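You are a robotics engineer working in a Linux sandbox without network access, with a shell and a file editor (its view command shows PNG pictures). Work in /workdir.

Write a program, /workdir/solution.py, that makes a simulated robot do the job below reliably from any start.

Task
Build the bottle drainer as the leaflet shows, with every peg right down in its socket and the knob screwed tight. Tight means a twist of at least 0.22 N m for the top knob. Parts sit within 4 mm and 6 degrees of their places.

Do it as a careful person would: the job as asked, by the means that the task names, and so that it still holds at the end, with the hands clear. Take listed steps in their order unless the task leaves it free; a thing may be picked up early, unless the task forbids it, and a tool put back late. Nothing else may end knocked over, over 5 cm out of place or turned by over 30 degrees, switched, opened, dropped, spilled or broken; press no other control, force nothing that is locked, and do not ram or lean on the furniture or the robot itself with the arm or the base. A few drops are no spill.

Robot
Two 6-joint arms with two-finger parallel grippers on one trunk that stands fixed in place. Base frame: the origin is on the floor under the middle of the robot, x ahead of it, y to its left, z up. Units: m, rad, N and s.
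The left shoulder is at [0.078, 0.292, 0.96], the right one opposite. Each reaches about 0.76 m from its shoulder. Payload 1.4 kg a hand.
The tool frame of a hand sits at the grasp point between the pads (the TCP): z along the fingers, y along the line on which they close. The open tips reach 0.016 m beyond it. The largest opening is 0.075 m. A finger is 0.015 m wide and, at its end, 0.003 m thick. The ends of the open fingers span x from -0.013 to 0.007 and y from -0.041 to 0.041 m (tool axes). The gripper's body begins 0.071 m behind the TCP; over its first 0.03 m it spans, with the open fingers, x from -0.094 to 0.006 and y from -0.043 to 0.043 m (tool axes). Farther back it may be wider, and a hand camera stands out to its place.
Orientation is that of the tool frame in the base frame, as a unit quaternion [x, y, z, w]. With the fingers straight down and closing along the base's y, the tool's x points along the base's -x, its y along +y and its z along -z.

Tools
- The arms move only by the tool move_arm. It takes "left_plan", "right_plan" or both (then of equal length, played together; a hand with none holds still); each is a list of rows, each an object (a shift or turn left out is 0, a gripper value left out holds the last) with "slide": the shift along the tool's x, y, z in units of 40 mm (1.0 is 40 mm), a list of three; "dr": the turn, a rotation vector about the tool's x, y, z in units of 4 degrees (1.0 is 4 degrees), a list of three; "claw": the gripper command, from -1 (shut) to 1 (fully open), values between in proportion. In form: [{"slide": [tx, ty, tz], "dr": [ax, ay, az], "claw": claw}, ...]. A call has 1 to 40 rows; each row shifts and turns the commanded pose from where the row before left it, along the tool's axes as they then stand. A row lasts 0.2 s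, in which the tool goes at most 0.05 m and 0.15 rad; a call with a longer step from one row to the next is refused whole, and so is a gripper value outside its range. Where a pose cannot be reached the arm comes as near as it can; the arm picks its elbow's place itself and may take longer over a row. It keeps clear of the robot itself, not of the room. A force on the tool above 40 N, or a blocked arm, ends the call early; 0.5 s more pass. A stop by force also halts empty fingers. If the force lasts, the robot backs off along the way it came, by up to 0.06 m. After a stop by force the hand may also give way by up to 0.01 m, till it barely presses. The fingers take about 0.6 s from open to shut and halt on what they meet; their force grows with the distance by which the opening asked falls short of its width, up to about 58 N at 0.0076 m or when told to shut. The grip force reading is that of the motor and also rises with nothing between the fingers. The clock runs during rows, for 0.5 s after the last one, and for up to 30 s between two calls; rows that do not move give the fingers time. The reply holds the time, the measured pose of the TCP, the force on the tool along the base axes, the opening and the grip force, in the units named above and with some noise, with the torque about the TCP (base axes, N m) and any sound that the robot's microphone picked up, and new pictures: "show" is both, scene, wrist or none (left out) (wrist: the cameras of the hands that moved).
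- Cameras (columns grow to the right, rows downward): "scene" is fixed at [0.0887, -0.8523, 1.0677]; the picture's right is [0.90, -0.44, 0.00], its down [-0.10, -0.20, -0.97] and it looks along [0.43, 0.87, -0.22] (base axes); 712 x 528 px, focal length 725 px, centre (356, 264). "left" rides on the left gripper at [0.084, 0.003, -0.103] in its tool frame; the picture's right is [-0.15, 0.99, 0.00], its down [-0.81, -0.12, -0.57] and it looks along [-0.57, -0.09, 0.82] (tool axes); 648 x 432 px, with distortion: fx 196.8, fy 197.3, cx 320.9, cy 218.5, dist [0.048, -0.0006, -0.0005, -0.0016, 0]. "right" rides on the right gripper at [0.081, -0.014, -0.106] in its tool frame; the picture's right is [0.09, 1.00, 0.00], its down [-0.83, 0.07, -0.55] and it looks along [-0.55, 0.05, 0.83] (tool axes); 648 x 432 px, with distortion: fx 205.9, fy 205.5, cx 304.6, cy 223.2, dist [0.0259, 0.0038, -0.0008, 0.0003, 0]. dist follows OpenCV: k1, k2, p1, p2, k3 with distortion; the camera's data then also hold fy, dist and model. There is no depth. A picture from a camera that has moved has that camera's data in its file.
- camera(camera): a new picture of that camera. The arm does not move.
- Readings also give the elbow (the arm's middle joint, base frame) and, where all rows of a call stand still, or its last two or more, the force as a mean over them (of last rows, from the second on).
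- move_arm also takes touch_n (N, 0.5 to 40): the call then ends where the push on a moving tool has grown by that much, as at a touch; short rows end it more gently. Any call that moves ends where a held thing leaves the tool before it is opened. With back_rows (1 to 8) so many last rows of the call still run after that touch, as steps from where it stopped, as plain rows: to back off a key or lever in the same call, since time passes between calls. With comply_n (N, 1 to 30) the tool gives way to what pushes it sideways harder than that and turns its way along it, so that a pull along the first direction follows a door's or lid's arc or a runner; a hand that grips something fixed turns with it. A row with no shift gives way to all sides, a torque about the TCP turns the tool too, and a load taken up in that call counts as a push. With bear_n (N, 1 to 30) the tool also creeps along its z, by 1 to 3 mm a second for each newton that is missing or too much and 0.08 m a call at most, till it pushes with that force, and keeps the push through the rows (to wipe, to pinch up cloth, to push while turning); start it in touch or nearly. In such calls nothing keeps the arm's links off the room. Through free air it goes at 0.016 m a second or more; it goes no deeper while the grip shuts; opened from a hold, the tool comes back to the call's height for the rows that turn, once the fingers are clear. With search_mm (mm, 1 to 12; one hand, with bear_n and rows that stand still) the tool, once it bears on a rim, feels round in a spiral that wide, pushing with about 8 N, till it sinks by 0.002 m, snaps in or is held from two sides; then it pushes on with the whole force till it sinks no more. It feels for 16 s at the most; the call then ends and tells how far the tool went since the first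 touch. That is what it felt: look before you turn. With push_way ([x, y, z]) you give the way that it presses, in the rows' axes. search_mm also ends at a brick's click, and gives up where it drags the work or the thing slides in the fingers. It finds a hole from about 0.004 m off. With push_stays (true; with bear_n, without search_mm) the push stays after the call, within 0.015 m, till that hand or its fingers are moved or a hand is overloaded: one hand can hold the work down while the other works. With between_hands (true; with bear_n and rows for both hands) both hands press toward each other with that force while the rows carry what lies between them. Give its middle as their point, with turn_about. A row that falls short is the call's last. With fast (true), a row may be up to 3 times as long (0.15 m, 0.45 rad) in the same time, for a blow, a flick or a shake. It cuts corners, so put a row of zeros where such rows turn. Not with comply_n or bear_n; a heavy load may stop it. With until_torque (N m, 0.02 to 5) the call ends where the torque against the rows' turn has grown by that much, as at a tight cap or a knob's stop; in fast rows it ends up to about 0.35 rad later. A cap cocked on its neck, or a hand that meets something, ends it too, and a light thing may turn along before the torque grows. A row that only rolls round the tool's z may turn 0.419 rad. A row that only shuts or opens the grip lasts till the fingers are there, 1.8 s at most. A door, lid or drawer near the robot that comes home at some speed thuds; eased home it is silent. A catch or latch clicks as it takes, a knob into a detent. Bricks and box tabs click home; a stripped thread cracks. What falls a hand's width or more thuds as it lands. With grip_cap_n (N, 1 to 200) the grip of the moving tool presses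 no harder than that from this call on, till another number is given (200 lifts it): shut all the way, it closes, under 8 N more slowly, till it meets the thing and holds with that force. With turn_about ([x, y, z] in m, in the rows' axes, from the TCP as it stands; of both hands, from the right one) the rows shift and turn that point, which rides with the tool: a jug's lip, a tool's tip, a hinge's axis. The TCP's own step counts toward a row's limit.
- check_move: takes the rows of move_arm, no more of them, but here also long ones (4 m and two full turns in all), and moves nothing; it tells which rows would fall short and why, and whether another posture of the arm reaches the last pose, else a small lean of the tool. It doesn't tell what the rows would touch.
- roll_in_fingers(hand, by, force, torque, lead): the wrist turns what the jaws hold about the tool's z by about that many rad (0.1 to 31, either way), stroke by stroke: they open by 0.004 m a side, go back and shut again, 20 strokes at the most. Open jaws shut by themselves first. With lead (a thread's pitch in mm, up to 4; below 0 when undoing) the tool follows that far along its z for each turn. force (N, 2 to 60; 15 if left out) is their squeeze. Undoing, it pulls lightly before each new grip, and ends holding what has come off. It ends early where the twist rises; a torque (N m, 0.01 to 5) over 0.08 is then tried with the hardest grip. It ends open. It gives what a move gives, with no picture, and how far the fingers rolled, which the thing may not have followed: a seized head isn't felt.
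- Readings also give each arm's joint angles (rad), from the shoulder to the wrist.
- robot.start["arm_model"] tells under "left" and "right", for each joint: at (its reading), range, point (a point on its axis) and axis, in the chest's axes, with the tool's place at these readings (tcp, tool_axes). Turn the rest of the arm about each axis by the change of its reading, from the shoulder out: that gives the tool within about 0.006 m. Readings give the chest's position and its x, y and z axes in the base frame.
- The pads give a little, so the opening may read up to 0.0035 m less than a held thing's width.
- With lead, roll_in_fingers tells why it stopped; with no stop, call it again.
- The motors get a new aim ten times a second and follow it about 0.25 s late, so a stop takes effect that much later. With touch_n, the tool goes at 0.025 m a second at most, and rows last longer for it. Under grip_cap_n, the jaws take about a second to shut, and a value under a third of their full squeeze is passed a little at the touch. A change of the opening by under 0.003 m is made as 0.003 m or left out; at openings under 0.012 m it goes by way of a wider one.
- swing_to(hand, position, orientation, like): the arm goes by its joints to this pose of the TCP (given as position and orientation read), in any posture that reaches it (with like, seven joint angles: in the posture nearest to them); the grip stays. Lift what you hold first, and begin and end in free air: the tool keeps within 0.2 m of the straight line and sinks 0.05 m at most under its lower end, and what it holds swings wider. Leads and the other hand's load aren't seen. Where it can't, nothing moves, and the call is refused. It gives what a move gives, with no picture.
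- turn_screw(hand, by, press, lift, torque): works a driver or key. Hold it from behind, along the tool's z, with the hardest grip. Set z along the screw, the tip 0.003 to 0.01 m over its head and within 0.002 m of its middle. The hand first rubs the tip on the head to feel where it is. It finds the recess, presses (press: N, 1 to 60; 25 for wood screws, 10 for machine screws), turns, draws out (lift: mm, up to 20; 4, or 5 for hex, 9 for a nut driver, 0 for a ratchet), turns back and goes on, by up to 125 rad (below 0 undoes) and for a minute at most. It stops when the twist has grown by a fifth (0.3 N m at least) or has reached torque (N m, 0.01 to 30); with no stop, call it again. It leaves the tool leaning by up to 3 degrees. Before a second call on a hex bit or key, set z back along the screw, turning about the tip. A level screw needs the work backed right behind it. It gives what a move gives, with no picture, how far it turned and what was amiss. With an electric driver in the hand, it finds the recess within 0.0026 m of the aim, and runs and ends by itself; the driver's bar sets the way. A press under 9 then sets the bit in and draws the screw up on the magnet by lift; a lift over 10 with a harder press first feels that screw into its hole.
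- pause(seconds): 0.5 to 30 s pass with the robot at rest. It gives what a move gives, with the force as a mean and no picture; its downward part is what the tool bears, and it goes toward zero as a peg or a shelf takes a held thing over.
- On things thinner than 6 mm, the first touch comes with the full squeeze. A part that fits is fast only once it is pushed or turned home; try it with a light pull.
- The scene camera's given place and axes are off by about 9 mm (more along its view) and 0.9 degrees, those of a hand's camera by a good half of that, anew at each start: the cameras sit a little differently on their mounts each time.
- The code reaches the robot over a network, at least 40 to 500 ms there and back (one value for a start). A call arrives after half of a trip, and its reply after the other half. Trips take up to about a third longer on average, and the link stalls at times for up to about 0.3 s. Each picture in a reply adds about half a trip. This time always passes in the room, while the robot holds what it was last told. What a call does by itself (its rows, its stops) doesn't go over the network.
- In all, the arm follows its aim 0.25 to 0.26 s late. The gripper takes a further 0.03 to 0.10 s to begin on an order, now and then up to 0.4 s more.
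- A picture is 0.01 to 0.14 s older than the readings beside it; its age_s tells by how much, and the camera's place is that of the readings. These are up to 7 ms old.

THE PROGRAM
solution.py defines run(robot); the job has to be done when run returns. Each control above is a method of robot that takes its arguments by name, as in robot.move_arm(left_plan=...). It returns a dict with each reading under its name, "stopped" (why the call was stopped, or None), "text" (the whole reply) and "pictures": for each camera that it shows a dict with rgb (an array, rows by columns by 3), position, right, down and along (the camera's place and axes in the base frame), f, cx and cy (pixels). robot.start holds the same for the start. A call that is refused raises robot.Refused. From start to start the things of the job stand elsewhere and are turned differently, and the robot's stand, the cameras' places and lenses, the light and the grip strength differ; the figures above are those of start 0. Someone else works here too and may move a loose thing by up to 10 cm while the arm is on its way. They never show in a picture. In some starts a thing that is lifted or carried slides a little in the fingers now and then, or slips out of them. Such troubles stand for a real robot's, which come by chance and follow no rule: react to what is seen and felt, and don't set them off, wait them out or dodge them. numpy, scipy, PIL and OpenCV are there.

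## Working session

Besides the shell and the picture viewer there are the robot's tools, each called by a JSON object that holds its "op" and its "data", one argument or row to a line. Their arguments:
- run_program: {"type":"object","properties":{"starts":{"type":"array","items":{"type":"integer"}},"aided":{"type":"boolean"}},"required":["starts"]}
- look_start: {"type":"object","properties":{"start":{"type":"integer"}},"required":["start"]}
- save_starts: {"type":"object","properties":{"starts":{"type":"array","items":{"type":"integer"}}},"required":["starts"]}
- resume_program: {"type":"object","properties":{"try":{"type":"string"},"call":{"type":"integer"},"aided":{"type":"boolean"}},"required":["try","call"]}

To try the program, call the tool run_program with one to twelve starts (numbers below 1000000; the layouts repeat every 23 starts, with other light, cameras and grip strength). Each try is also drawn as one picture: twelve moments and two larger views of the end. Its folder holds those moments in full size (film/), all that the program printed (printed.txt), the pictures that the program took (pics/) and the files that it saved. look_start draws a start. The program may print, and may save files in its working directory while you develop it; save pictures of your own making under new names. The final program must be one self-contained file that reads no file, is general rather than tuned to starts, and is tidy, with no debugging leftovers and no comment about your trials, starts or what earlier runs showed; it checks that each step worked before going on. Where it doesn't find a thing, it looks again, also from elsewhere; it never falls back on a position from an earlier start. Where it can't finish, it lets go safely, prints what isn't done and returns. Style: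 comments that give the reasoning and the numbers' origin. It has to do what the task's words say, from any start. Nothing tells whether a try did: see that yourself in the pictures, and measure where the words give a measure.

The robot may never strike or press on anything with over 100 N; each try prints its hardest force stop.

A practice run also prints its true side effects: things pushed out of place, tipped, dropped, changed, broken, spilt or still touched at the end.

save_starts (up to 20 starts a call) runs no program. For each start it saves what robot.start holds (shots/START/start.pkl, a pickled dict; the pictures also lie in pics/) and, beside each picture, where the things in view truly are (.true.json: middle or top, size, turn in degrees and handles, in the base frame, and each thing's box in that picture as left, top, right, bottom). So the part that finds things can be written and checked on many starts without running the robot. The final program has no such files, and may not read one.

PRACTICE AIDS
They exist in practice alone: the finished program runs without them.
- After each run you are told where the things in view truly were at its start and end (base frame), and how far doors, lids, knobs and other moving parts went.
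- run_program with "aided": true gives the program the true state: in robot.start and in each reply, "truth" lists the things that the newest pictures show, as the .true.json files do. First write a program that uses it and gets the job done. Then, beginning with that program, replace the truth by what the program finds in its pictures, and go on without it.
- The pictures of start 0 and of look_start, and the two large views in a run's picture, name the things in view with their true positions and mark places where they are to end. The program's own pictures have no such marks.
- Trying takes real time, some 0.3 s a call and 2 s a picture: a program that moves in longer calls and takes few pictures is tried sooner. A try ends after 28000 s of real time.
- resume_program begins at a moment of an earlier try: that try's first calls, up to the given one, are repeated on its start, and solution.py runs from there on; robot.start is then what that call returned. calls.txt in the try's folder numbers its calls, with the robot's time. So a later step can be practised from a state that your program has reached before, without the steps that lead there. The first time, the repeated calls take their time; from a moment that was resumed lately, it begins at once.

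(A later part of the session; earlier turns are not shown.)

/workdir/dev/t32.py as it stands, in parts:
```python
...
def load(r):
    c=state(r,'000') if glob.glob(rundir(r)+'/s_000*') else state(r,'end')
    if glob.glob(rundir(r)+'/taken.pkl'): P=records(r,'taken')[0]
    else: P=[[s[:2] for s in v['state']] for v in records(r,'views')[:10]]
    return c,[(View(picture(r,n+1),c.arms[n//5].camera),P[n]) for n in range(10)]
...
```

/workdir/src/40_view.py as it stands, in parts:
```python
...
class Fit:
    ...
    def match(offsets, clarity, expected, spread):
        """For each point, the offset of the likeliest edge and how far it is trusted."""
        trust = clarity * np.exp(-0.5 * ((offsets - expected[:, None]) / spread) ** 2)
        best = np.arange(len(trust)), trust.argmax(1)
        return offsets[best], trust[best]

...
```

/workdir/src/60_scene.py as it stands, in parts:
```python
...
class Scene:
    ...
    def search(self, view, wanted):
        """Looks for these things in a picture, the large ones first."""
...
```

```bash
cd /workdir; cat src/70_arm.py; ls runs | tail -40; ls runs/034_start104 runs/034_start104/film; df -h . | tail -1
```

```text
# ---------------------------------------------------------------- driving an arm

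class Trouble(Exception):
    """A step went otherwise than planned."""


class NoWay(Trouble):
    """A move was not begun, since there is no room or reach for it."""


def wrench(force, point, torque=(0, 0, 0)):
    """A force through a point, and a torque, as force and moment about the base's origin."""
    return np.r_[force, np.cross(point, force) + torque]


class Arm:
    """Leads a hand through true postures, making up for its errors, friction and softness.

    Each motor is a spring between its aim and its angle. So the aim has to lead by the friction,
    and by the give under any force that the hand is to exert; what it leads by beyond that tells
    the force that the hand meets.
    """

    # How far a moving motor trails its aim (rad), how much that grows for each N m of the arm's
    # weight, and how it scatters: calibrated as aim less reading at the end of free moves.
    FRICTION = np.array([4.3, 3.7, 9.4, 10.2, 8.4, 6.5]) * 1e-3
    BEARING = np.array([0, 0.3, 0, 0, 0, 0])
    SCATTER = np.array([1.1, 1.6, 1.8, 2.3, 1.2, 1.2]) * 1e-3
    # The commanded pose (m, rad) jitters from call to call, and slowly drifts from the sum of the rows.
    JITTER, DRIFT = np.repeat([[0.45, 1.9], [0.15, 0.25]], 3, axis=1) * 1e-3
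    ROW = 0.044, 0.14       # m and rad: a little under what move_arm allows in a row

    def __init__(self, robot, belief, name, side):
        self.robot, self.name, self.side, self.hand = robot, name, side, Hand(belief, side)
        # What the aim has to make up for: friction, drift, the share of the arm's own weight that
        # each motor leaves unbalanced, and the weight in the hand.
        self.trim = Belief()
        self.friction = self.trim.add(0.15 * self.FRICTION, self.FRICTION)
        self.drift, _, self.weight = map(self.trim.add, (3 * self.DRIFT, [0.018] * 6, [0]))
        self.aim, self.give, self.opening = self.motors(robot.start), np.zeros(6), OPEN
        self.read(robot.start)
        self.camera = Camera(self.hand, robot.start['pictures'][name])
        self.way_out = None     # the pose to which the hand can safely back off from a tight place

    def motors(self, reply):
        """The motors' angles; they come rounded to 0.1 degree, and the TCP's reading refines them."""
        q = np.delete(reply[f'{self.name}_joint angles'], 2)
        F = frames(self.side, q)
        J = jacobian(self.side, F)[:3]
        return q + J.T @ np.linalg.solve(J @ J.T + 0.02 * np.eye(3), reply[f'{self.name}_position'] - F[6][:3, 3])

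    def leads(self, q):
        """How far each motor trails its aim in a posture, for each unit of each part of the trim."""
        F = frames(self.side, q)
        J, torques = jacobian(self.side, F), weight_torques(self.side, F)
        return np.c_[np.diag(1 + self.BEARING * np.abs(torques)), damped_inverse(J),
                     np.diag(torques / STIFFNESS), J[2] / STIFFNESS]

    def read(self, reply):
        """Takes in the readings of a reply."""
        motors = self.motors(reply)
        self.trim.loosen(self.drift, np.diag(self.DRIFT))
        give = self.give + self.leads(motors)[:, self.weight] @ self.trim.x[self.weight]
        self.hand.moved(motors, np.tanh((self.aim - motors) / 0.002), STIFFNESS * give)
        self.hand.gap = max(0.0, reply[f'{self.name}_finger_gap'])
        self.torque = np.array(reply[f'{self.name}_ft_torque'])
        self.force = np.array(reply[f'{self.name}_ft_force'])  # dev

    def bear(self, weight):
        """Takes up a load of about this weight, or none."""
        self.trim.forget(self.weight)
        self.trim.x[self.weight] = weight
        self.trim.loosen(self.weight, 0.3 * weight * np.eye(1))

    def relax(self):
        """Sets the aim to where the arm is; after a stop this also makes the aim known again."""
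        self.aim, self.give = np.clip(self.hand.motors, LOW + 0.01, HIGH - 0.01), np.zeros(6)
        self.trim.forget(self.drift)
        self.trim.loosen(self.drift, np.diag(3 * self.DRIFT))
        T = fk(self.side, self.aim)
        try:
            self.read(self.robot.swing_to(hand=self.name, position=T[:3, 3].tolist(),
                                          orientation=Rotation.from_matrix(T[:3, :3]).as_quat().tolist(),
                                          like=np.insert(self.aim, 2, 0).tolist()))
        except self.robot.Refused as why:
            print(f'The {self.name} arm could not be set to its reading: {why}')

    def aims(self, path, wrenches):
        """The aims that take the hand through these postures while it exerts these wrenches."""
        at, ways, x = self.hand.q, None, self.trim.x
        for q, load in zip(path, np.broadcast_to(wrenches, (len(path), 6))):
            leads = self.leads(q)
            friction, weight = (leads[:, k] @ x[k] for k in (self.friction, self.weight))
            drift = leads @ x - friction - weight
            if ways is None:
                ways = np.clip((self.aim - self.hand.motors - self.give - drift - weight) / friction, -1, 1)
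            # A joint that hardly has to move keeps the lead that it has.
            at, ways = q, np.sign(q - at) + (ways - np.sign(q - at)) * np.exp(-np.abs(q - at) / 0.0015)
            self.give = load @ screws(self.side, frames(self.side, q)) / STIFFNESS
            ahead = ways * friction + weight + self.give
            sag = self.hand.flex(self.hand.motors_for(q, 1), STIFFNESS * (weight + self.give))
            motors = self.hand.motors_for(q - sag + Hand.PLAY * np.tanh(ahead / 0.002))
            yield np.clip(motors + ahead + drift, LOW - [0, 0, 0.1, 0, 0, 0] + 0.008, HIGH - 0.008)

    def rows(self, start, end):
        """The rows of move_arm from one aim to the next."""
        for n in itertools.count(1):
            T = fk(self.side, np.linspace(start, end, n + 1))
            steps = [(D[:3, 3], rotvec(D)) for D in inv(T[:-1]) @ T[1:]]
            if np.all(norm(np.array(steps)) < self.ROW):
                return [{'slide': (p / 0.04).tolist(), 'dr': (r / (4 * DEG)).tolist()} for p, r in steps]

    def play(self, path, wrenches=np.zeros(6), opening=None, free=False):
        """Runs through true postures. A move in free air also shows how great the friction is now."""
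        rows, motors = [], self.hand.motors
        for aim in self.aims(path, wrenches):
            rows += self.rows(self.aim, aim)
            self.aim = aim
        rows.append({'slide': [0, 0, 0]})
        if opening is not None:
            self.opening, rows[0]['claw'] = opening, float(2 * opening / OPEN - 1)
        for first in range(0, len(rows), 40):
            try:
                reply = self.robot.move_arm(**{f'{self.name}_plan': rows[first:first + 40]})
                self.read(reply)
                why = reply['stopped'] or 'out of reach' in reply['text'] and 'out of reach'
            except self.robot.Refused as refusal:
                why = f'refused: {refusal}'
            if why:
                self.relax()
                raise Trouble(f'the {self.name} arm stopped short ({why})')
        if free:
            moved = self.hand.motors - motors if len(path) < 4 else path[-1] - path[-4]
            self.learn(np.sign(moved) * (np.abs(moved) > 0.002) * (np.abs(self.hand.motors - motors) > 0.002))

    def learn(self, ways):
        """Updates the trim after a free move that ended going these ways; a joint at rest tells little."""
        leads = self.leads(self.hand.motors)
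        resting = (ways == 0) * 0.65 * (leads[:, self.friction] @ self.FRICTION)
        jitter = leads[:, self.drift] * self.JITTER
        leads[:, self.friction] *= ways
        log(3, 'LAG', self.side, *self.hand.motors.round(3), *ways, *((self.aim - self.hand.motors) * 1e3).round(1), self.hand.gap, *(leads @ self.trim.x * 1e3).round(1), *(self.trim.x[6:18] * 1e3).round(1), self.trim.x[-1].round(2))
        self.trim.measure(leads, self.aim - self.hand.motors,
                          np.diag(self.SCATTER ** 2 + resting ** 2) + jitter @ jitter.T)

    def follow(self, poses, **how):
        path = self.hand.solve(poses)
        if self.hand.leeway(path).min() < -0.03:
            raise NoWay(f"the way is beyond the {self.name} arm's reach")
        self.play(path, **how)

    def slide(self, T, step=6 * MM, **how):
        """Goes straight to a pose, about this far in each row."""
        start = self.hand.pose()
        move, spin = T[:3, 3] - start[:3, 3], rotvec(T @ inv(start))
        n = int(np.ceil((norm(move) + 0.1 * norm(spin)) / step + 1e-6))
        self.follow(np.array([pose(rot(k * spin) @ start[:3, :3], start[:3, 3] + k * move)
                              for k in np.arange(1, n + 1) / n]), **how)

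    def jaws(self, opening):
        """Opens or shuts the fingers. Any push is ended first, or the sprung arm would leap."""
        if self.give.any():
            self.play([self.hand.q] * 3)
        self.play([self.hand.q] * 3, opening=opening)

    def view(self):
        return View(self.robot.camera(camera=self.name)['pictures'][self.name], self.camera)


031_start50
031_start51
031_start52
031_start53
032_start54
032_start55
032_start56
032_start58
032_start59
032_start60
032_start61
032_start62
032_start63
032_start66
032_start67
032_start68
033_start60
033_start62
033_start68
033_start70
033_start71
033_start72
033_start73
033_start74
033_start75
033_start76
033_start80
033_start87
034_start100
034_start101
034_start102
034_start104
034_start105
034_start107
034_start109
034_start111
034_start112
034_start113
034_start114
034_start92
runs/034_start104:
calls.txt
film
film.png
pics
printed.txt
solution.py

runs/034_start104/film:
00_0s.png
01_42s.png
02_124s.png
03_180s.png
04_265s.png
05_428s.png
06_598s.png
07_922s.png
08_1079s.png
09_1263s.png
10_1556s.png
11_1792s.png
/dev/vda        252G   11G   71G  13% /
```

```bash
cd /workdir/dev; export OMP_NUM_THREADS=1; cat > t48.py <<'E'
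import glob,pickle,numpy as np,re,sys,collections
K=collections.defaultdict(list)
for d in sorted(sum((glob.glob('/workdir/runs/'+p+'*') for p in sys.argv[1:]),[])):
    try: f=open(d+'/calls.pkl','rb')
    except OSError: continue
    who={};done={}
    last=''
    for l in open(d+'/dbg.txt'):
        m=re.match(r'P(\d+) c(\d+) t\d+ (\w+) (\S+)',l)
        if l.startswith('done'): last=l.strip()[5:40]
        if m: who[int(m[2])]=(m[1],m[4],last)
    cur={};i=-1;out=[]
    try:
        while 1:
            n,x=pickle.load(f);i+=1
            if n!='camera': continue
            T={t['name']:t for t in x.get('truth') or []}
            for h in ('green hub','red hub'):
                if h in T and 'drip dish' in T and np.hypot(*np.subtract(T[h]['centre'],T['drip dish']['centre'])[:2])<.002 and T[h]['centre'][2]-T['drip dish']['centre'][2]<(-.03 if h[0]=='g' else .075):
                    v=(T[h]['yaw']-T['drip dish']['yaw']+30)%60-30
                    if h not in cur or abs(v-cur[h])>=2:
                        if h in cur or abs(v)>=2: out.append('   %s %s->%d c%d %s'%(h[0],cur.get(h),v,i,who.get(i)))
                        cur[h]=int(v)
    except EOFError: pass
    print(d[-11:],cur)
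    print('\n'.join(out)) if out else 0
E
python t48.py 031 032 033 025_start12
```

```text
025_start12 {'green hub': -7, 'red hub': 2}
   g 0->-3 c151 ('48', 'release<fill<persist', 'fit peg 2 in the green hub 234.9')
   g -3->-5 c203 ('57', 'let_go<shove<fetch', 'fit peg 4 in the green hub 337.3')
   g -5->-7 c234 ('63', 'release<fill<persist', 'fit peg 4 in the green hub 337.3')
   r 0->2 c561 ('152', 'let_go<tighten<<lambda>', 'fit the knob 745.4')
031_start41 {'green hub': -5, 'red hub': -2}
   g 0->-3 c188 ('34', 'let_go<shove<plan', 'fit peg 4 in the green hub 356.5')
   g -3->-5 c253 ('48', 'release<fill<persist', 'fit peg 5 in the green hub 478.3')
   r None->-2 c309 ('64', 'release<fill<<lambda>', 'fit the spacer 626.9')
031_start42 {'green hub': -3, 'red hub': 0}
   g -1->2 c166 ('31', 'release<fill<persist', 'fit peg 3 in the green hub 310.7')
   g 2->0 c194 ('37', 'release<fill<persist', 'fit peg 4 in the green hub 369.8')
   g 0->-3 c211 ('40', 'let_go<shove<plan', 'fit peg 5 in the green hub 424.5')
031_start46 {'green hub': 0, 'red hub': -1}
   g 0->-2 c143 ('27', 'release<fill<persist', 'fit peg 2 in the green hub 252.8')
   g -2->0 c262 ('51', 'release<fill<persist', 'fit peg 4 in the green hub 462.2')
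031_start47 {'green hub': -2, 'red hub': 2}
   g -1->2 c159 ('31', 'release<fill<persist', 'fit peg 2 in the green hub 319.9')
   g 2->-7 c184 ('37', 'cross_check<fill<persist', 'fit peg 3 in the green hub 381.0')
   g -7->-2 c203 ('41', 'cross_check<fill<persist', 'fit peg 3 in the green hub 381.0')
   r None->2 c372 ('79', 'release<fill<<lambda>', 'fit the spacer 861.9')
031_start48 {'green hub': -1, 'red hub': 0}
   g None->-3 c52 ('7', 'release<fill<<lambda>', 'find the post 94.3')
   g -3->-1 c84 ('13', 'release<fill<persist', 'fit the green hub 148.4')
031_start49 {'green hub': 0, 'red hub': -1}
031_start50 {'green hub': -1, 'red hub': 1}
031_start51 {'green hub': 0, 'red hub': 0}
   g 0->2 c157 ('31', 'release<fill<persist', 'fit peg 2 in the green hub 281.0')
   g 2->0 c207 ('40', 'let_go<shove<plan', 'fit peg 4 in the green hub 384.8')
031_start52 {'green hub': 0, 'red hub': 0}
031_start53 {'green hub': 0, 'red hub': 0}
   g None->-4 c76 ('13', 'release<fill<<lambda>', 'find the post 88.6')
   g -4->-2 c107 ('19', 'release<fill<persist', 'fit the green hub 192.2')
   g -2->0 c137 ('25', 'release<fill<persist', 'fit peg 1 in the green hub 250.1')
   g 0->-2 c258 ('49', 'let_go<shove<plan', 'fit peg 5 in the green hub 511.0')
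   g -2->0 c281 ('55', 'release<fill<persist', 'fit peg 5 in the green hub 511.0')
032_start54 {'green hub': 0, 'red hub': 0}
   g 0->2 c122 ('23', 'release<fill<persist', 'fit peg 1 in the green hub 204.5')
   g 2->0 c159 ('31', 'release<fill<persist', 'fit peg 2 in the green hub 260.5')
032_start55 {'green hub': -4, 'red hub': -1}
   g 0->-4 c218 ('40', 'let_go<shove<plan', 'fit peg 5 in the green hub 383.5')
   r 1->-1 c484 ('113', 'let_go<tighten<<lambda>', 'fit the knob 651.2')
032_start56 {'green hub': 0, 'red hub': 0}
   g 0->2 c154 ('28', 'release<fill<persist', 'fit peg 2 in the green hub 263.7')
   g 2->0 c217 ('40', 'release<fill<persist', 'fit peg 4 in the green hub 374.4')
032_start58 {'green hub': -1, 'red hub': 1}
   g 1->-1 c192 ('34', 'let_go<shove<plan', 'fit peg 4 in the green hub 342.6')
   g -1->1 c215 ('40', 'cross_check<fill<persist', 'fit peg 4 in the green hub 342.6')
   g 1->-1 c252 ('47', 'let_go<shove<plan', 'fit peg 5 in the green hub 482.1')
032_start59 {'green hub': 2, 'red hub': 1}
   g 0->2 c537 ('126', 'let_go<tighten<<lambda>', 'fit the knob 695.8')
032_start60 {'green hub': 0, 'red hub': 0}
   g 1->-2 c223 ('40', 'let_go<shove<plan', 'fit peg 5 in the green hub 412.6')
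   g -2->0 c273 ('50', 'release<fill<persist', 'fit peg 5 in the green hub 412.6')
032_start61 {'green hub': -1, 'red hub': 0}
   g -1->1 c233 ('45', 'release<fill<persist', 'fit peg 4 in the green hub 394.6')
   g 1->-3 c248 ('48', 'let_go<shove<plan', 'fit peg 5 in the green hub 488.3')
   g -3->-1 c653 ('151', 'let_go<shove<plan', 'fit peg 3 in the red hub 1277.3')
032_start62 {'green hub': 1, 'red hub': 0}
   g -1->1 c296 ('57', 'let_go<shove<plan', 'get every peg of the green hub righ')
032_start63 {'green hub': 0, 'red hub': 0}
   g 0->-2 c192 ('36', 'let_go<shove<plan', 'fit peg 4 in the green hub 351.5')
   g -2->0 c223 ('42', 'release<fill<persist', 'fit peg 4 in the green hub 351.5')
032_start66 {'green hub': 1, 'red hub': 1}
   g 1->-1 c137 ('25', 'release<fill<persist', 'fit peg 2 in the green hub 232.0')
   g -1->1 c250 ('48', 'release<fill<persist', 'fit peg 5 in the green hub 466.2')
032_start67 {'green hub': -2, 'red hub': 7}
   g 0->-2 c160 ('29', 'let_go<shove<plan', 'fit peg 3 in the green hub 322.6')
   r 0->7 c531 ('124', 'let_go<tighten<<lambda>', 'fit the knob 848.0')
032_start68 {'green hub': -3, 'red hub': -1}
   g -1->-3 c242 ('46', 'release<fill<persist', 'fit peg 5 in the green hub 428.6')
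033_start60 {'green hub': -2, 'red hub': 0}
   g 1->-1 c85 ('15', 'release<fill<persist', 'fit the green hub 153.4')
   g -1->1 c113 ('21', 'release<fill<persist', 'fit peg 1 in the green hub 204.1')
   g 1->-2 c223 ('42', 'let_go<shove<plan', 'fit peg 5 in the green hub 418.6')
033_start62 {'green hub': -1, 'red hub': 0}
   g -1->1 c192 ('38', 'release<fill<persist', 'fit peg 3 in the green hub 302.8')
   g 1->-1 c207 ('41', 'let_go<shove<plan', 'fit peg 4 in the green hub 401.5')
   g -1->1 c237 ('47', 'release<fill<persist', 'fit peg 4 in the green hub 401.5')
   g 1->-1 c254 ('50', 'let_go<shove<plan', 'fit peg 5 in the green hub 495.5')
033_start68 {'green hub': 1, 'red hub': 1}
   g -1->1 c219 ('40', 'release<fill<persist', 'fit peg 4 in the green hub 330.9')
033_start70 {'green hub': 0, 'red hub': 0}
033_start71 {'green hub': 2, 'red hub': 4}
   r 0->4 c339 ('67', 'let_go<shove<plan', 'fit the red hub 752.7')
   g 0->2 c501 ('114', 'let_go<tighten<<lambda>', 'fit the knob 853.7')
033_start72 {'green hub': -3, 'red hub': 0}
   g 0->-3 c218 ('40', 'let_go<shove<plan', 'fit peg 5 in the green hub 435.2')
033_start73 {'green hub': -5, 'red hub': -2}
   g 0->2 c132 ('25', 'release<fill<persist', 'fit peg 2 in the green hub 245.4')
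   g 2->0 c188 ('37', 'release<fill<persist', 'fit peg 4 in the green hub 355.6')
   g 0->-2 c207 ('40', 'let_go<shove<plan', 'fit peg 5 in the green hub 409.5')
   g -2->-5 c236 ('46', 'release<fill<persist', 'fit peg 5 in the green hub 409.5')
   r None->-2 c291 ('62', 'release<fill<<lambda>', 'fit the spacer 593.6')
033_start74 {'green hub': 0, 'red hub': 0}
033_start75 {'green hub': -1, 'red hub': -1}
   g 0->-3 c215 ('40', 'let_go<shove<plan', 'fit peg 5 in the green hub 431.1')
   g -3->-1 c372 ('83', 'let_go<tighten<<lambda>', 'fit the knob 734.1')
033_start76 {'green hub': 2, 'red hub': 1}
   g 0->2 c312 ('59', 'release<fill<persist', 'fit peg 5 in the green hub 512.5')
033_start80 {'green hub': -2, 'red hub': 0}
   g 0->-2 c224 ('42', 'let_go<shove<plan', 'fit peg 5 in the green hub 415.7')
033_start87 {'green hub': -1, 'red hub': 1}
   g None->3 c51 ('7', 'release<fill<<lambda>', 'find the post 85.9')
   g 3->-1 c198 ('36', 'let_go<shove<plan', 'fit peg 4 in the green hub 379.5')
   r -1->1 c341 ('73', 'release<fill<<lambda>', 'fit the red hub 670.9')
```

```bash
cd /workdir/dev; cat v.sh; bash v.sh 032_67 118 130 | cut -c1-260 | head -90
```

```text
#!/bin/bash
# v.sh run fromP toP [extra exclude]
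sed -n "/^P$2 /,/^P$3 /p" /workdir/runs/${1/_/_start}/dbg.txt | grep -v -E "cand|LAG|option|key |fingers 0${4:+|$4}" | sed 's/ z 0\..*//; s/  */ /g; s/\[ /[/g; s/\. / /g; s/ \]/]/g' | cut -c1-${W:-150}
P118 c510 t1138 right let_go<tighten<<lambda> [0 0 0.] red 0.67/323 kno 0.60/61 peg 0.72/38 peg 0.80/3
 turned 0 [0.593 -0.104]
 vs truth dis [-1.6 -2.7 3.1] 0.2; gre [-1.4 -3.6 2.9] -0.1; red [-1.8 -3 3.4] 0.1; peg [-1.8 -3.1 3]; peg [-2 -3 3.]; peg [-1.4 -3.5 2.7]; peg [-1 -2
 knob 19 0.9 0.06
P119 c512 t1143 right confirm<close_in<tighten [-0.2 0.9 0.4] dis 0.70/502 red 0.66/330 kno 0.60/60 rac 0.67/294 peg 0.80/43 peg 0.94/4 peg 0.92/60
 at grasp [1.3 -1.3 -0.3]
 shut 0.0328 0.0314
 swung [-2.9 -1.9 1.1] [0.06 0.04 0.09] 0.0328
 likeliest dish [173]
P120 c517 t1153 right let_go<tighten<<lambda> [-0 -0 0.] red 0.69/329 kno 0.69/47 peg 0.66/42 peg 0.93/8 peg 0.78/4
 turned 0 [0.593 -0.104]
 vs truth dis [-1.7 -3 3.1] 0.1; gre [-1.5 -3.9 2.9] -0.3; red [-1.9 -3.3 3.4] -0.0; peg [-2 -3.5 3]; peg [-2.1 -3.5 3]; peg [-1.4 -3.9 2.8]; peg [-1.
 knob 20 0.6 0.09
P121 c519 t1158 right confirm<close_in<tighten [0 0.5 0.3] red 0.66/327 kno 0.66/50 rac 0.69/298 peg 0.78/41 peg 0.94/59
 at grasp [0.2 -0.2 0.7]
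 shut 0.0328 0.0314
 swung [-3.5 -0.8 1] [0.04 -0.05 0.02] 0.0328
 likeliest dish [171]
P122 c524 t1169 right let_go<tighten<<lambda> [-0 -0 0.] red 0.69/326 kno 0.72/46 peg 0.70/40 peg 0.90/5
 turned 0 [0.593 -0.104]
 vs truth dis [-1.6 -2.6 3.1] 0.2; gre [-1.4 -3.5 2.9] -0.2; red [-1.8 -2.9 3.3] 0.0; peg [-1.8 -3 3]; peg [-2 -3 3.]; peg [-1.3 -3.5 2.7]; peg [-1 -2
 knob 21 0.5 0.02
P123 c526 t1174 right confirm<close_in<tighten [-0.3 1.1 0.5] red 0.67/329 kno 0.72/45 rac 0.69/295 peg 0.81/43 peg 0.91/4 peg 0.93/61
 at grasp [1.2 -0.7 -0.5]
 shut 0.0328 0.0314
 swung [-4.5 -2.2 1.3] [-0.04 -0.06 0.1] 0.0328
 likeliest dish [129]
P124 c531 t1184 right let_go<tighten<<lambda> [-0.1 -0 0] red 0.67/323 kno 0.72/45 peg 0.17/34 peg 0.19/16 peg 0.04/8
 turned 7 [0.594 -0.104]
 vs truth dis [-1.2 -3.3 3.1] 6.8; gre [-1 -4.2 2.8] 6.6; red [-1.3 -3.6 3.3] -0.1; peg [4.6 0.5 3]; peg [-2.6 2.7 2.9]; peg [-7.1 -1.8 2.7]; peg [0.3
 knob 22 0.4 0.1
P125 c533 t1189 right confirm<close_in<tighten [-0.2 0.8 0.6] red 0.62/335 kno 0.66/45 rac 0.66/267 peg 0.24/41 peg 0.00/0 peg 0.15/59
 at grasp [-0.1 -0.3 -1.9]
 shut 0.0325 0.0314
 swung [-4.1 -2.3 1.8] [0.11 0.01 0.03] 0.0325
 likeliest dish [137]
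P126 c538 t1200 right let_go<tighten<<lambda> [-0 -0 0.] red 0.68/321 kno 0.71/46 peg 0.18/36 peg 0.08/3
 turned 0 [0.593 -0.104]
 vs truth dis [-1.5 -3.3 3] 6.6; gre [-1.3 -4.2 2.8] 6.4; red [-1.6 -3.6 3.3] -0.3; peg [4.2 0.3 3]; peg [-2.9 2.5 2.9]; peg [-7.1 -1.9 2.7]; peg [0 -
 knob 23 0.3 0.03
P127 c540 t1205 right confirm<close_in<tighten [-0.2 0.3 -0.1] dis 0.54/487 red 0.63/330 kno 0.68/46 rac 0.68/267 peg 0.24/43 peg 0.20/3 peg 0.17/61
 at grasp [0.7 0 1.2]
 shut 0.0325 0.0314
 swung [-0.6 -0.2 0.6] [-0.28 0.03 0.58] 0.0325
 likeliest dish [-21, 138, 143, 199, 199, 199, 198, -14, -13, 143, 144, 197, 198]
P128 c545 t1215 right let_go<tighten<<lambda> [0 -0 -0.] red 0.67/351 kno 0.72/46 peg 0.92/36 peg 0.64/47 peg 0.89/15
 turned -30 [0.591 -0.089]
 vs truth dis [-1.8 -4.1 3] 3.6; gre [-1.5 -4.4 2.8] 0.3; red [-1.8 -4.1 3.3] -0.2; peg [-1.3 -3.8 3]; peg [-2.5 -3.8 3]; peg [-1.7 -4.9 2.9]; peg [-0
 knob 24 0.2 0.58
done screw the knob tight 1220.3
 costs [np.float64(1.6), np.float64(0.3), np.float64(0.0), np.float64(0.2), np.float64(3.3), np.float64(inf)] ('right', 20)
P129 c548 t1225 right confirm<grasp<take [0.5 -0.1 0.1] dis 0.65/820 gre 0.62/382 red 0.61/243 spa 0.76/21 kno 0.76/28 rac 0.58/155 peg 0.74/40 peg 0.
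P130 c550 t1229 right confirm<close_in<grasp [-0.7 0.4 -0.7] dis 0.64/871 gre 0.59/409 red 0.61/243 spa 0.81/20 kno 0.75/34 rac 0.80/193 peg 0.45/26 p
```

```bash
cd /workdir; cat src/40_view.py src/20_shape.py
```

```text
# ---------------------------------------------------------------- fitting shapes to pictures

class Belief:
    """All that the cameras measure (arm errors, table, scale, poses), as one Gaussian."""

    def __init__(self):
        self.x, self.P = np.zeros(0), np.zeros((0, 0))

    def add(self, sigma, mean=0.0):
        at = slice(len(self.x), len(self.x) + len(sigma))
        self.x = np.r_[self.x, np.zeros(len(sigma)) + mean]
        self.P = block_diag(self.P, np.diag(np.square(sigma)))
        return at

    def forget(self, at, keep=0.0):
        self.x[at] *= keep
        self.P[at] *= keep
        self.P[:, at] *= keep

    def loosen(self, at, spread):
        self.P[at, at] += spread @ spread.T

    def tie(self, index, source, factor):
        """Lets one unknown go along with another."""
        self.P[index] += factor * self.P[source]
        self.P[:, index] += factor * self.P[:, source]

    def measure(self, H, value, noise):
        """A Kalman update that discounts a value far from what was expected."""
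        S, miss = H @ self.P @ H.T + noise, value - H @ self.x
        gain = self.P @ H.T @ inv(S) / max(1, miss @ inv(S) @ miss / (4 * len(miss)))
        self.x, self.P = self.x + gain @ miss, self.P - gain @ H @ self.P

    def save(self):
        return self.x.copy(), self.P.copy()

    def restore(self, saved):
        self.x, self.P = saved[0].copy(), saved[1].copy()


def sample(image, px):
    """The image's values between its pixels; zero outside it."""
    if not px.size:
        return np.zeros(px.shape[:-1] + image.shape[2:], image.dtype)
    flat = px.reshape(len(px), -1, 2).astype(np.float32)
    out = cv2.remap(image, flat, None, cv2.INTER_LINEAR)
    return out.reshape(px.shape[:-1] + image.shape[2:])


class View:
    """A picture freed of lens distortion, with its colour gradients."""

    def __init__(self, picture, camera):
        rgb = np.ascontiguousarray(picture['rgb'], np.uint8)
        self.camera, self.size = camera, np.array(rgb.shape[1::-1])
        self.f, self.centre = picture['f'], np.array([picture['cx'], picture['cy']])
        ideal = np.array([[self.f, 0, self.centre[0]], [0, self.f, self.centre[1]], [0, 0, 1]])
        lens = ideal.copy()
        lens[1, 1] = picture.get('fy', self.f)
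        source = cv2.initUndistortRectifyMap(lens, np.array(picture.get('dist', np.zeros(5)), float),
                                             None, ideal, tuple(self.size), cv2.CV_32FC2)[0]
        self.rgb = cv2.remap(rgb, source, None, cv2.INTER_CUBIC, borderMode=cv2.BORDER_REPLICATE)
        self.valid = np.all((source > 2) & (source < self.size - 3), axis=2)
        self.smooth = cv2.GaussianBlur(self.rgb.astype(np.float32), (0, 0), 0.6)
        self.gx = cv2.Scharr(self.smooth, -1, 1, 0) / 32
        self.gy = cv2.Scharr(self.smooth, -1, 0, 1) / 32
        self.grain = max(0.8, float(np.percentile(norm(self.gx[::3, ::3]), 45)))
        self.fields, self.report = {}, {}

    def project(self, X):
        return self.centre + self.f * X[..., :2] / np.maximum(X[..., 2:], 1e-3)

    def inside(self, px):
        ok = np.all((px > 2) & (px < self.size - 3), axis=-1)
        at = np.where(ok[..., None], px, 0).astype(int)
        return ok & self.valid[at[..., 1], at[..., 0]]

    def agreement(self, px, normal, blur):
        """How well the picture's edges at these pixels run across these normals: -1 to 1."""
        if blur not in self.fields:
            xx, yy, xy = ((a * b).sum(2) for a, b in
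                          ((self.gx, self.gx), (self.gy, self.gy), (self.gx, self.gy)))
            field = np.dstack([xx - yy, 2 * xy]) / (xx + yy + (4 * self.grain) ** 2)[..., None]
            self.fields[blur] = cv2.GaussianBlur(field, (0, 0), blur) * self.valid[..., None]
        nx, ny = normal[..., 0], normal[..., 1]
        found = sample(self.fields[blur], px)
        return found[..., 0] * (nx * nx - ny * ny) + found[..., 1] * 2 * nx * ny

    def edges_near(self, px, normal, dark, reach):
        """The picture's edges across each point: their offsets in pixels and how clear they are."""
        offsets = np.arange(-reach - 1, reach + 1.1, 0.5)
        at = np.clip(px[:, None] + offsets[:, None] * normal[:, None], 1, self.size - 2)
        gx, gy = sample(self.gx, at), sample(self.gy, at)
        nx, ny = normal.T[:, :, None, None]
        slope = gx * nx + gy * ny
        across, along = norm(slope), norm(gx * ny - gy * nx)[:, 1:-1]
        a, b, c = across[:, :-2], across[:, 1:-1], across[:, 2:]
        peak = (b > a) & (b >= c) & (~dark[:, None] | (slope.sum(2)[:, 1:-1] > 0))
        clarity = peak * b ** 2 / (b ** 2 + 4 * along ** 2 + (2.5 * self.grain) ** 2)
        # A weak ripple beside a strong edge is that edge's halo or shadow.
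        clarity *= np.minimum(1, 2 * b / (cv2.dilate(b, np.ones((1, 11), np.uint8)) + 1e-6))
        return offsets[1:-1] + 0.25 * peak * (c - a) / np.maximum(2 * b - a - c, 1e-6), clarity


class Outline:
    """The edge points that some bodies should show in a view, and how each moves with its body."""

    def __init__(self, view, bodies, hiders):
        to_camera = inv(view.camera.pose())
        poses = [to_camera @ body.pose() for body in bodies]
        solids = {h: h.shape.placed(to_camera @ h.pose(), h.halo) for h in [*hiders, *bodies]}
        columns, self.whole = [], np.zeros(len(bodies))
        for k, (body, T) in enumerate(zip(bodies, poses)):
            X, tangent, out, tag, facing = body.shape.edges(inv(T)[:3, 3])
            X = apply(T, X)
            px = view.project(X)
            step = view.project(X + body.shape.spacing * tangent @ T[:3, :3].T) - px
            # Points less than three pixels apart share their blur and count for less.
            weight = np.minimum(norm(step) / 3, 1)
            self.whole[k] = weight[facing].sum()
            i = np.flatnonzero(facing & (X[:, 2] > 0.02) & view.inside(px))
            # Its own solids are shrunk, or they would hide the points that lie on them.
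            i = i[~hidden(X[i], merge({**solids, body: body.shape.placed(T, -0.4 * MM)}.values()))]
            normal = unit(step[i] @ [[0, 1], [-1, 0]])
            outward = view.project(X[i] + MM * out[i] @ T[:3, :3].T) - px[i]
            normal *= np.where((normal * outward).sum(1) < 0, -1, 1)[:, None]
            columns.append((X[i], px[i], normal, weight[i], tag[i] == DARK, np.full(len(i), k)))
        X, self.px, self.normal, self.weight, self.dark, self.owner = map(np.concatenate, zip(*columns))
        # Each body has seven unknowns: a twist about the camera, and how far blur swells its outline.
        n = len(X)
        by_shift = np.concatenate([np.tile(view.f * np.eye(2), (n, 1, 1)),
                                   (view.centre - self.px)[..., None]], axis=2) / X[:, 2, None, None]
        flow = np.zeros((n, 2, len(bodies), 7))
        flow[np.arange(n), :, self.owner] = np.concatenate(
            [by_shift, np.cross(X[:, None], by_shift), self.normal[..., None]], axis=2)
        self.flow = flow.reshape(n, 2, 7 * len(bodies))
        self.across = np.einsum('nij,ni->nj', self.flow, self.normal)
        self.seen = self.total(1)

    def total(self, values):
        return np.bincount(self.owner, self.weight * values, len(self.whole))


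class Fit:
    """Corrects the belief until the bodies' edges lie on the picture's (a robust Kalman update).

    Afterwards seen tells how much edge each body should show and hits how much of it is there.
    """

    NOISE = 0.7     # pixels; wider than the scatter of an edge, since neighbours err together
    SLOP = np.r_[mm(0.15, 0.15, 0.3), 0.0006, 0.0006, 0.0006, 0.25]     # errors shared by a whole body

    def __init__(self, belief, view, bodies, hiders, span=35):
        prior, slop = belief.x.copy(), np.tile(self.SLOP, len(bodies)) ** 2
        self.hits, own = np.zeros(len(bodies)), np.zeros(len(slop))
        for reach in (None, 5, 3, 2):
            line = Outline(view, bodies, hiders)
            if line.seen.sum() < 3:
                belief.x = prior
                break
            H = self.coupling(view.camera, bodies)
            S = H @ belief.P @ H.T + np.diag(slop)
            if reach is None:
                belief.x = prior + belief.P @ H.T @ np.linalg.solve(S, self.scan(view, line, S, span))
                continue
            offsets, clarity = view.edges_near(line.px, line.normal, line.dark, reach)
            mean, twists = H @ (prior - belief.x), own
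            for spread in np.array([0.6, 0.5, 0.4, 0.35, 0.35]) * reach:
                found, trust = self.match(offsets, clarity, line.across @ twists, spread)
                JW = line.across.T * line.weight * trust / max(self.NOISE, 0.5 * spread) ** 2
                information = JW @ line.across
                gain = inv(np.eye(len(S)) + information @ S)
                pull = gain @ (JW @ (found - line.across @ mean))
                twists = mean + S @ pull
            belief.x, own = prior + belief.P @ H.T @ pull, slop * pull
        else:
            P = belief.P - belief.P @ H.T @ gain @ information @ H @ belief.P
            belief.P = (P + P.T) / 2
            self.hits = line.total(self.match(offsets, clarity, line.across @ twists, 0.8)[1])
        self.seen, self.whole = line.seen, line.whole
        self.score = self.hits.sum() / max(self.seen.sum(), 4)

    @staticmethod
    def coupling(camera, bodies):
        """How each body's twist about the camera depends on the belief."""
        T = camera.pose()
        # A change of scale about the camera itself doesn't show, so only its shift is left.
        A = np.vstack([np.c_[adjoint(inv(T)), np.r_[T[:3, 3] @ T[:3, :3], 0, 0, 0]], np.zeros(7)])
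        motion = camera.motion()
        return np.vstack([A @ (body.motion() - motion) for body in bodies])

    @staticmethod
    def match(offsets, clarity, expected, spread):
        """For each point, the offset of the likeliest edge and how far it is trusted."""
        trust = clarity * np.exp(-0.5 * ((offsets - expected[:, None]) / spread) ** 2)
        best = np.arange(len(trust)), trust.argmax(1)
        return offsets[best], trust[best]

    @staticmethod
    def scan(view, line, S, span):
        """Tries a grid over the least certain ways in which the outline can move; gives the best twists."""
        i = np.searchsorted(np.cumsum(line.weight), (np.arange(200) + 0.5) / 200 * line.weight.sum())
        root = np.linalg.cholesky(S)
        modes = root @ np.linalg.svd(line.across[i] @ root, full_matrices=False)[2][:4].T
        flow = line.flow[i] @ modes
        sigma = np.percentile(np.abs(line.across[i] @ modes), 85, axis=0) + 1e-6
        step = 2.0
        while np.prod(1 + 2 * (np.minimum(3 * sigma, span) // step)) > 9000:
            step += 0.5
        grid = np.array(list(itertools.product(*(np.arange(-k, k + 1) for k in np.minimum(3 * sigma, span) // step))))
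        grid *= step / sigma
        if len(grid) == 1:
            return np.zeros(len(S))
        px = line.px[i] + (grid @ flow.reshape(-1, 4).T).reshape(len(grid), -1, 2)
        score = view.agreement(px, line.normal[i], 0.6 * step).mean(1) - 0.002 * norm(grid) ** 2
        return modes @ grid[score.argmax()]


# ---------------------------------------------------------------- shapes

SMOOTH = 1  # tag for a rounded edge, which shows only as part of the outline
DARK = 2    # the same on a black body: dark against light


def beads(a, b, r, least=0.0):
    """A row of overlapping balls from a to b."""
    n = 1 + int(np.ceil(norm(b - a) / max(1.3 * r, least)))
    return np.c_[np.linspace(a, b, n), np.full(n, r)]


class Shape:
    """A rigid body: convex solids (they hide and collide) and points along the edges it shows."""

    PLANES = 14     # a twelve-sided prism with its two ends

    def __init__(self, spacing=2.5 * MM):
        self.spacing = spacing
        self.planes = np.zeros((0, self.PLANES, 4))
        self.bounds = np.zeros((0, 4))      # a ball round each solid
        self.creases = np.zeros((0, 13))    # point, tangent, two face normals, tag
        self.flanks = np.zeros((0, 10))     # centre, axis, radius, slope, side, tag
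        self.balls = np.zeros((0, 4))       # what stands for the body while it is moved about

    def solid(self, corners):
        corners = np.asarray(corners, float)
        faces = ConvexHull(corners).equations
        faces = faces[[i for i, f in enumerate(faces) if not np.any(norm(faces[:i] - f) < 1e-6)]]
        self.planes = np.concatenate([self.planes, np.resize(faces, (1, self.PLANES, 4))])
        middle = corners.mean(0)
        self.bounds = np.vstack([self.bounds, [*middle, norm(corners - middle).max()]])

    def rod(self, r, z0, z1, T=np.eye(4), sides=12, r1=None):
        ring = self.ring(sides)
        self.solid(apply(T, np.vstack([r * ring + z0 * EZ, (r1 or r) * ring + z1 * EZ])))

    def box(self, low, high, T=np.eye(4)):
        self.solid(apply(T, list(itertools.product(*zip(low, high)))))

    def beads(self, a, b, r, least=0.0):
        self.balls = np.vstack([self.balls, beads(a, b, r, least)])

    @staticmethod
    def ring(n, phase=0.0):
        a = 2 * np.pi * (np.arange(n) + phase) / n
        return np.c_[np.cos(a), np.sin(a), np.zeros(n)]

    def steps(self, length):
        n = max(1, int(round(length / self.spacing)))
        return (np.arange(n)[:, None] + 0.5) / n

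    def add(self, T, X, t, n1, n2, tag):
        vectors = [np.broadcast_to(v, X.shape) @ T[:3, :3].T for v in (t, n1, n2)]
        rows = np.hstack([apply(T, X), *vectors, np.full((len(X), 1), tag)])
        self.creases = np.vstack([self.creases, rows])

    def line(self, a, b, n1, n2, T=np.eye(4), tag=0):
        a, b = np.asarray(a, float), np.asarray(b, float)
        self.add(T, a + self.steps(norm(b - a)) * (b - a), unit(b - a), n1, n2, tag)

    def lathe(self, profile, T=np.eye(4), sides=0, tag=0):
        """Edges of a turned (or many-sided) body; the (r, z) profile has the body on its left."""
        profile = np.asarray(profile, float)
        along = np.diff(profile, axis=0)
        normals = unit(np.c_[along[:, 1], -along[:, 0]])
        corner, face = self.ring(sides or 1), self.ring(sides or 1, 0.5)

        def lift(rz, radial):
            return rz[0] * radial + rz[1] * EZ

        for p, n1, n2 in zip(profile[1:], normals, normals[1:]):
            for k in range(sides):
                self.line(lift(p, corner[k - 1]), lift(p, corner[k]),
                          lift(n1, face[k - 1]), lift(n2, face[k - 1]), T, tag)
            if not sides:
                u = self.ring(min(150, max(12, len(self.steps(2 * np.pi * p[0])))))
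                self.add(T, lift(p, u), np.cross(EZ, u), lift(n1, u), lift(n2, u), tag)
        for a, b, n in zip(profile, profile[1:], normals):
            if n[0] < 0.3:
                continue
            for k in range(sides):
                self.line(lift(a, corner[k]), lift(b, corner[k]),
                          lift(n, face[k - 1]), lift(n, face[k]), T, tag)
            if not sides:
                rows = [[*apply(T, z * EZ), *T[:3, 2], r, n[1] / n[0], side, tag]
                        for side in (-1, 1) for r, z in a + self.steps(norm(b - a)) * (b - a)]
                self.flanks = np.vstack([self.flanks, rows])

    def torus(self, radius, z, r):
        u = self.ring(120)
        for side in (-1, 1):
            rows = np.c_[radius * u + z * EZ, np.cross(EZ, u), np.tile([r, 0, side, 0], (len(u), 1))]
            self.flanks = np.vstack([self.flanks, rows])

    def edges(self, eye):
        """Points, tangents, outward directions, tags, and which of them face an eye at this place."""
        X, t, n1, n2 = (self.creases[:, i:i + 3] for i in (0, 3, 6, 9))
        to_eye = unit(eye - X)
        back, front = np.sort([(n1 * to_eye).sum(1), (n2 * to_eye).sum(1)], axis=0)
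        facing = (front > 0.08) & ((self.creases[:, 12] == 0) | (back < 0.08))
        c, axis = self.flanks[:, :3], self.flanks[:, 3:6]
        r, slope, side = (self.flanks[:, i:i + 1] for i in (6, 7, 8))
        height = ((eye - c) * axis).sum(1, keepdims=True)
        radial = eye - c - height * axis
        cosine = (r - slope * height) / np.maximum(norm(radial), 1e-9)[:, None]
        sine = np.sqrt(np.maximum(1 - cosine ** 2, 0))
        u = unit(cosine * radial + side * sine * np.cross(axis, radial))
        return (np.vstack([X, c + r * u]), np.vstack([t, unit(axis - slope * u)]),
                np.vstack([n1 + n2, u]), np.r_[self.creases[:, 12], self.flanks[:, 9]],
                np.r_[facing, np.abs(cosine[:, 0]) < 0.97])

    def placed(self, T, grow=0.0):
        """Planes and bounding balls of the solids at pose T (which may hold a scale)."""
        s = norm(T[:3, 0])
        planes = self.planes @ inv(T) * s - [0, 0, 0, grow]
        return planes, np.c_[apply(T, self.bounds[:, :3]), self.bounds[:, 3] * s + 2 * max(grow, 0)]


def merge(solids):
    solids = list(solids) or [Shape().placed(np.eye(4))]
    return np.concatenate([s[0] for s in solids]), np.concatenate([s[1] for s in solids])


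def hidden(X, solids):
    """Which points have a solid between them and the origin."""
    planes, bounds = solids
    near = np.clip(X @ bounds[:, :3].T / (X * X).sum(1)[:, None], 0, 1)
    i, k = np.nonzero(norm(near[..., None] * X[:, None] - bounds[:, :3]) < bounds[:, 3])
    rate = np.einsum('npj,nj->np', planes[k, :, :3], X[i]) + 1e-12
    cross = -planes[k, :, 3] / rate
    enter = np.where(rate < 0, cross, 0).max(1, initial=0)
    leave = np.where(rate > 0, cross, 1).min(1, initial=1)
    out = np.zeros(len(X), bool)
    out[i[enter < leave]] = True
    return out
```

```bash
cd /workdir/dev; export OMP_NUM_THREADS=1; cat > t49.py <<'E'
import glob,re,sys
for d in sorted(sum((glob.glob('/workdir/runs/'+p+'*') for p in sys.argv[1:]),[])):
    out=[];who=''
    for l in open(d+'/dbg.txt'):
        m=re.match(r'P(\d+) c(\d+) t\d+ (\w+) (\S+)',l)
        if m: who=m[4]
        if l.startswith('done') and 'peg' not in l: out.append('|'+l.split()[-2][:3])
        if 'vs truth' in l:
            m=re.search(r'dis \[[^\]]*\] (\S+?)(;|$)',l)
            if m and not (out and out[-1][0]=='t' and 'tighten' in who and abs(float(out[-1][1:])-float(m[1]))<1): out.append(('s' if 'shove' in who else 't' if 'tighten' in who else '')+m[1])
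    print(d[-11:],' '.join(out[3:]))
E
python t49.py 032 033
```

```text
032_start54 s-0.6 -2.6 |hub -0.9 -0.3 -1.7 -1.1 -0.9 s1.2 -0.1 |hub -0.2 |spa 0.4 |hub 0.1 |kno t0.1 |tig 1.2 1.5 1.5 s0.7 0.9 1.1 s0.6 1.0 |hub |hel |awa
032_start55 1.9 |hub 0.0 0.8 1.2 0.3 -1.3 s-0.6 1.0 |hub 0.8 |spa 0.8 |hub s0.1 0.1 |kno t0.1 t-0.9 t-2.9 |tig -3.2 -3.4 -3.5 -3.5 -3.6 s-5.0 -5.3 |hub |hel |awa
032_start56 s-1.0 0.1 |hub 0.3 0.3 1.3 1.9 -0.4 s-0.3 0.2 |hub 0.1 |spa 0.4 |hub 0.1 |kno t0.1 t1.2 |tig 1.4 1.3 1.6 1.1 1.7 s0.5 s1.6 1.1 |hub |hel |awa
032_start58 1.9 |hub 2.3 1.1 1.9 0.9 s-2.1 5.3 s1.4 1.5 |hub 1.3 |spa 1.3 |hub s0.8 0.8 |kno t0.7 |tig 0.7 0.5 0.7 0.6 s0.5 0.7 s2.3 2.1 |hub |hel |awa
032_start59 -0.5 |hub -1.1 -0.3 1.0 s-0.7 0.7 -0.2 s-1.2 0.6 |hub 0.4 |spa 0.2 |hub 0.2 |kno t0.2 |tig 1.5 1.3 1.5 1.6 s0.4 0.9 s0.3 0.3 |hub |hel |awa
032_start60 -0.4 |hub -1.9 -0.6 -1.5 -0.6 -0.3 s1.2 1.3 |hub 0.8 |spa 0.9 |hub 1.0 |kno t0.7 t1.9 t-0.5 t-1.9 t-4.5 |tig -3.6 -3.9 -3.7 -3.6 s-3.8 -3.9 -3.7 |hub |hel |awa
032_start61 s-2.0 -1.8 |hub -0.5 -0.1 -0.6 0.4 s-0.9 0.8 s-1.0 1.2 |hub -0.3 |spa -0.3 |hub s0.2 0.2 |kno t0.2 t1.6 |tig 1.4 1.2 1.4 s2.7 2.3 2.5 s0.8 1.1 |hub |hel |awa
032_start62 -2.2 |hub -0.6 0.5 -1.7 s-1.7 -1.2 s-1.3 0.6 s-0.8 0.1 |hub s-1.0 -0.5 |spa -0.1 |hub s-0.4 -0.8 s-0.2 |hel |awa
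032_start63 -2.5 |hub -3.0 -1.3 -1.1 -1.0 s-1.4 -0.2 0.1 |hub -0.0 |spa -0.0 |hub -0.1 |kno t-0.1 |tig 0.5 0.6 0.6 0.6 s0.3 0.5 0.5 |hub |hel |awa
032_start66 -0.9 |hub -0.2 -1.3 -1.5 -0.9 s-0.6 0.8 0.5 |hub 0.7 |spa 0.7 |hub 0.7 |kno t0.8 |tig 0.4 0.6 0.8 0.7 s-0.3 -0.2 -0.3 |hub |hel |awa
032_start67 0.2 |hub -0.4 0.9 0.3 s0.1 -0.2 s-0.5 0.1 s-0.2 0.7 |hub -0.0 |spa -0.2 |hub s0.0 0.1 |kno t0.2 t6.8 t3.6 |tig 3.3 3.2 3.2 3.3 s2.6 2.5 s2.5 2.4 |hub |hel |awa
032_start68 -2.0 |hub -2.0 0.2 -0.5 -0.9 s-0.9 1.0 -0.8 |hub -1.0 |spa -0.9 |hub s-0.8 -0.9 |kno t-0.6 t0.5 t1.7 |tig 3.5 3.6 3.6 3.8 s6.2 |hel |awa
033_start60 -0.8 |hub -3.3 -1.2 -1.4 -0.3 0.0 s1.5 0.8 |hub 0.3 |spa 0.4 |hub 0.5 |kno t0.3 t-0.8 |tig -0.8 -0.5 -0.9 -0.9 -1.5 s-2.3 -3.3 |hub |hel |awa
033_start62 -0.1 |hub 0.3 0.2 -1.4 s-1.3 0.6 s-1.4 -0.5 s-1.8 0.3 |hub s-1.0 -0.5 |spa -0.3 |hub s-0.4 -0.5 |kno t-0.5 |tig -0.7 -0.7 -0.3 0.0 s0.6 0.6 0.6 |hub |hel |awa
033_start68 -1.4 |hub -1.4 0.2 -0.1 -0.1 s-0.3 1.5 0.6 |hub 0.4 |spa 0.5 |hub s0.5 0.3 |kno t0.5 t1.8 |tig 1.9 1.9 1.3 1.4 s1.4 1.6 s1.3 1.6 |hub |hel |awa
033_start70 0.3 |hub -0.0 0.3 0.1 -0.4 1.1 s-8.3 1.6 |hub 0.5 |spa 0.5 |hub 0.1 |kno t0.2 t1.3 |tig 1.5 1.8 1.7 1.7 1.5 s1.7 s2.5 1.8 |hub |hel |awa
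033_start71 -2.4 |hub -2.9 -0.6 -1.3 0.4 s-3.2 3.6 1.4 |hub 0.9 |spa 0.4 |hub s2.2 2.2 |kno t2.1 |tig 1.9 2.0 2.1 2.0 s2.6 2.8 s1.8 1.7 |hub |hel |awa
033_start72 0.2 |hub 0.0 -1.4 0.2 1.0 -0.5 s0.1 0.1 |hub 0.0 |spa 0.2 |hub 0.2 |kno t0.2 t-1.2 |tig -1.1 -1.1 -1.0 -1.0 -1.1 s-2.0 -1.8 |hub |hel |awa
033_start73 0.0 |hub -1.1 1.4 1.5 2.4 -1.1 s-2.0 -3.2 |hub -2.5 |spa -2.4 |hub -2.3 |kno t-2.2 t-0.9 |tig -1.4 -1.3 -1.5 -1.9 s-1.5 -1.4 s0.2 0.0 |hub |hel |awa
033_start74 -0.5 |hub 0.2 1.0 0.2 -0.0 s0.8 1.8 -0.6 |hub -0.4 |spa -0.4 |hub -0.0 |kno t-0.1 |tig -0.6 -0.6 -0.3 -0.6 s-0.6 -0.3 -0.2 |hub |hel |awa
033_start75 0.6 |hub -0.9 -0.2 -0.5 -0.3 -0.7 s-1.5 -0.4 |hub -0.4 |spa -0.4 |hub -0.7 |kno t-0.7 t0.6 |tig 0.1 0.2 0.4 0.1 -0.1 s-0.5 s-0.4 -0.6 |hub |hel |awa
033_start76 s-0.8 0.5 |hub -1.7 -0.2 -0.3 0.3 s-0.9 0.2 s-1.7 1.1 |hub 0.7 |spa 0.6 |hub s0.4 0.4 |kno t0.4 |tig 1.1 1.0 1.2 1.3 s1.7 s1.6 1.0 1.5 |hub |hel |awa
033_start80 0.4 |hub 0.1 -0.5 0.3 0.0 -0.5 s-0.4 0.3 |hub 0.1 |spa -0.1 |hub -0.0 |kno t-0.0 |tig 0.7 0.6 0.8 0.7 s-0.5 -0.3 -0.1 |hub |hel |awa
033_start87 0.4 |hub -1.3 -0.4 -0.7 -1.3 s-1.3 -1.0 -1.2 |hub -1.3 |spa -1.3 |hub s-0.4 0.1 |kno t0.3 t1.3 |tig 1.3 1.4 1.7 1.9 1.5 s1.4 1.5 |hub |hel |awa
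```

```bash
cd /workdir/dev; grep -E "^P|^done" ../runs/033_start73/dbg.txt | cut -c1-110 | sed -n 1,100p | grep -E "find_key|inspect|done|shove"; cat m.py
```

```text
done raise the hands 6.8
done look over the table 52.5
P1 c28 t87 right look_at<find_key<persist [ 2.8 -1.1  1. ] dis 0.69/263 gre 0.54/203 kno 0.47/14 rac 0.79/378 
done find the post 86.7
done fit the green hub 141.6
done fit peg 1 in the green hub 192.2
done fit peg 2 in the green hub 245.4
done fit peg 3 in the green hub 299.6
done fit peg 4 in the green hub 355.6
done fit peg 5 in the green hub 409.5
P38 c191 t421 right confirm<grasp<shove [-0.  -0.3  0.3] dis 0.70/470 gre 0.75/283 kno 0.62/13 rac 0.71/100 pe
P40 c207 t460 right let_go<shove<plan [-0. -0.  0.] dis 0.73/749 gre 0.75/557 peg 0.81/71 peg 0.77/87 peg 0.87
done fit peg 6 in the green hub 520.4
P48 c241 t524 right look_at<inspect<<lambda> [ 0.6 -0.3  0. ] dis 0.68/837 gre 0.68/575 kno 0.69/23 rac 0.77/3
P49 c244 t538 left look_at<inspect<<lambda> [ 0.6 -0.2  0.1] dis 0.72/808 gre 0.72/552 red 0.65/260 spa 0.68/4
done look over the green hub 538.2
done get every peg of the green hub right down 542.6
done fit the spacer 593.6
done fit the red hub 633.7
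done fit the knob 688.5
# m.py run n n n ... [c] : montage of overlays (c: centre crop)
import sys,cv2,numpy as np,glob
run=glob.glob('/workdir/runs/'+sys.argv[1].replace('_','_start'))[0]
a=sys.argv[2:];crop='c' in a;ns=[]
for x in a:
    if '-' in x: ns+=range(int(x.split('-')[0]),int(x.split('-')[1])+1)
    elif x!='c': ns.append(int(x))
ims=[cv2.imread(f'{run}/o{n:03d}.jpg') for n in ns];ims=[i for i in ims if i is not None]
if crop: ims=[np.vstack([i[:32,:480],i[180:648,246:726]]) for i in ims];n=min(4,len(ims))
elif len(ims)>2: ims=[cv2.resize(i,(648,432),interpolation=cv2.INTER_AREA) for i in ims];n=3 if len(ims)!=4 else 2
else: n=len(ims)
while len(ims)%n: ims.append(ims[0]*0)
cv2.imwrite('/workdir/dev/a.jpg',np.vstack([np.hstack(ims[i:i+n]) for i in range(0,len(ims),n)]))
```

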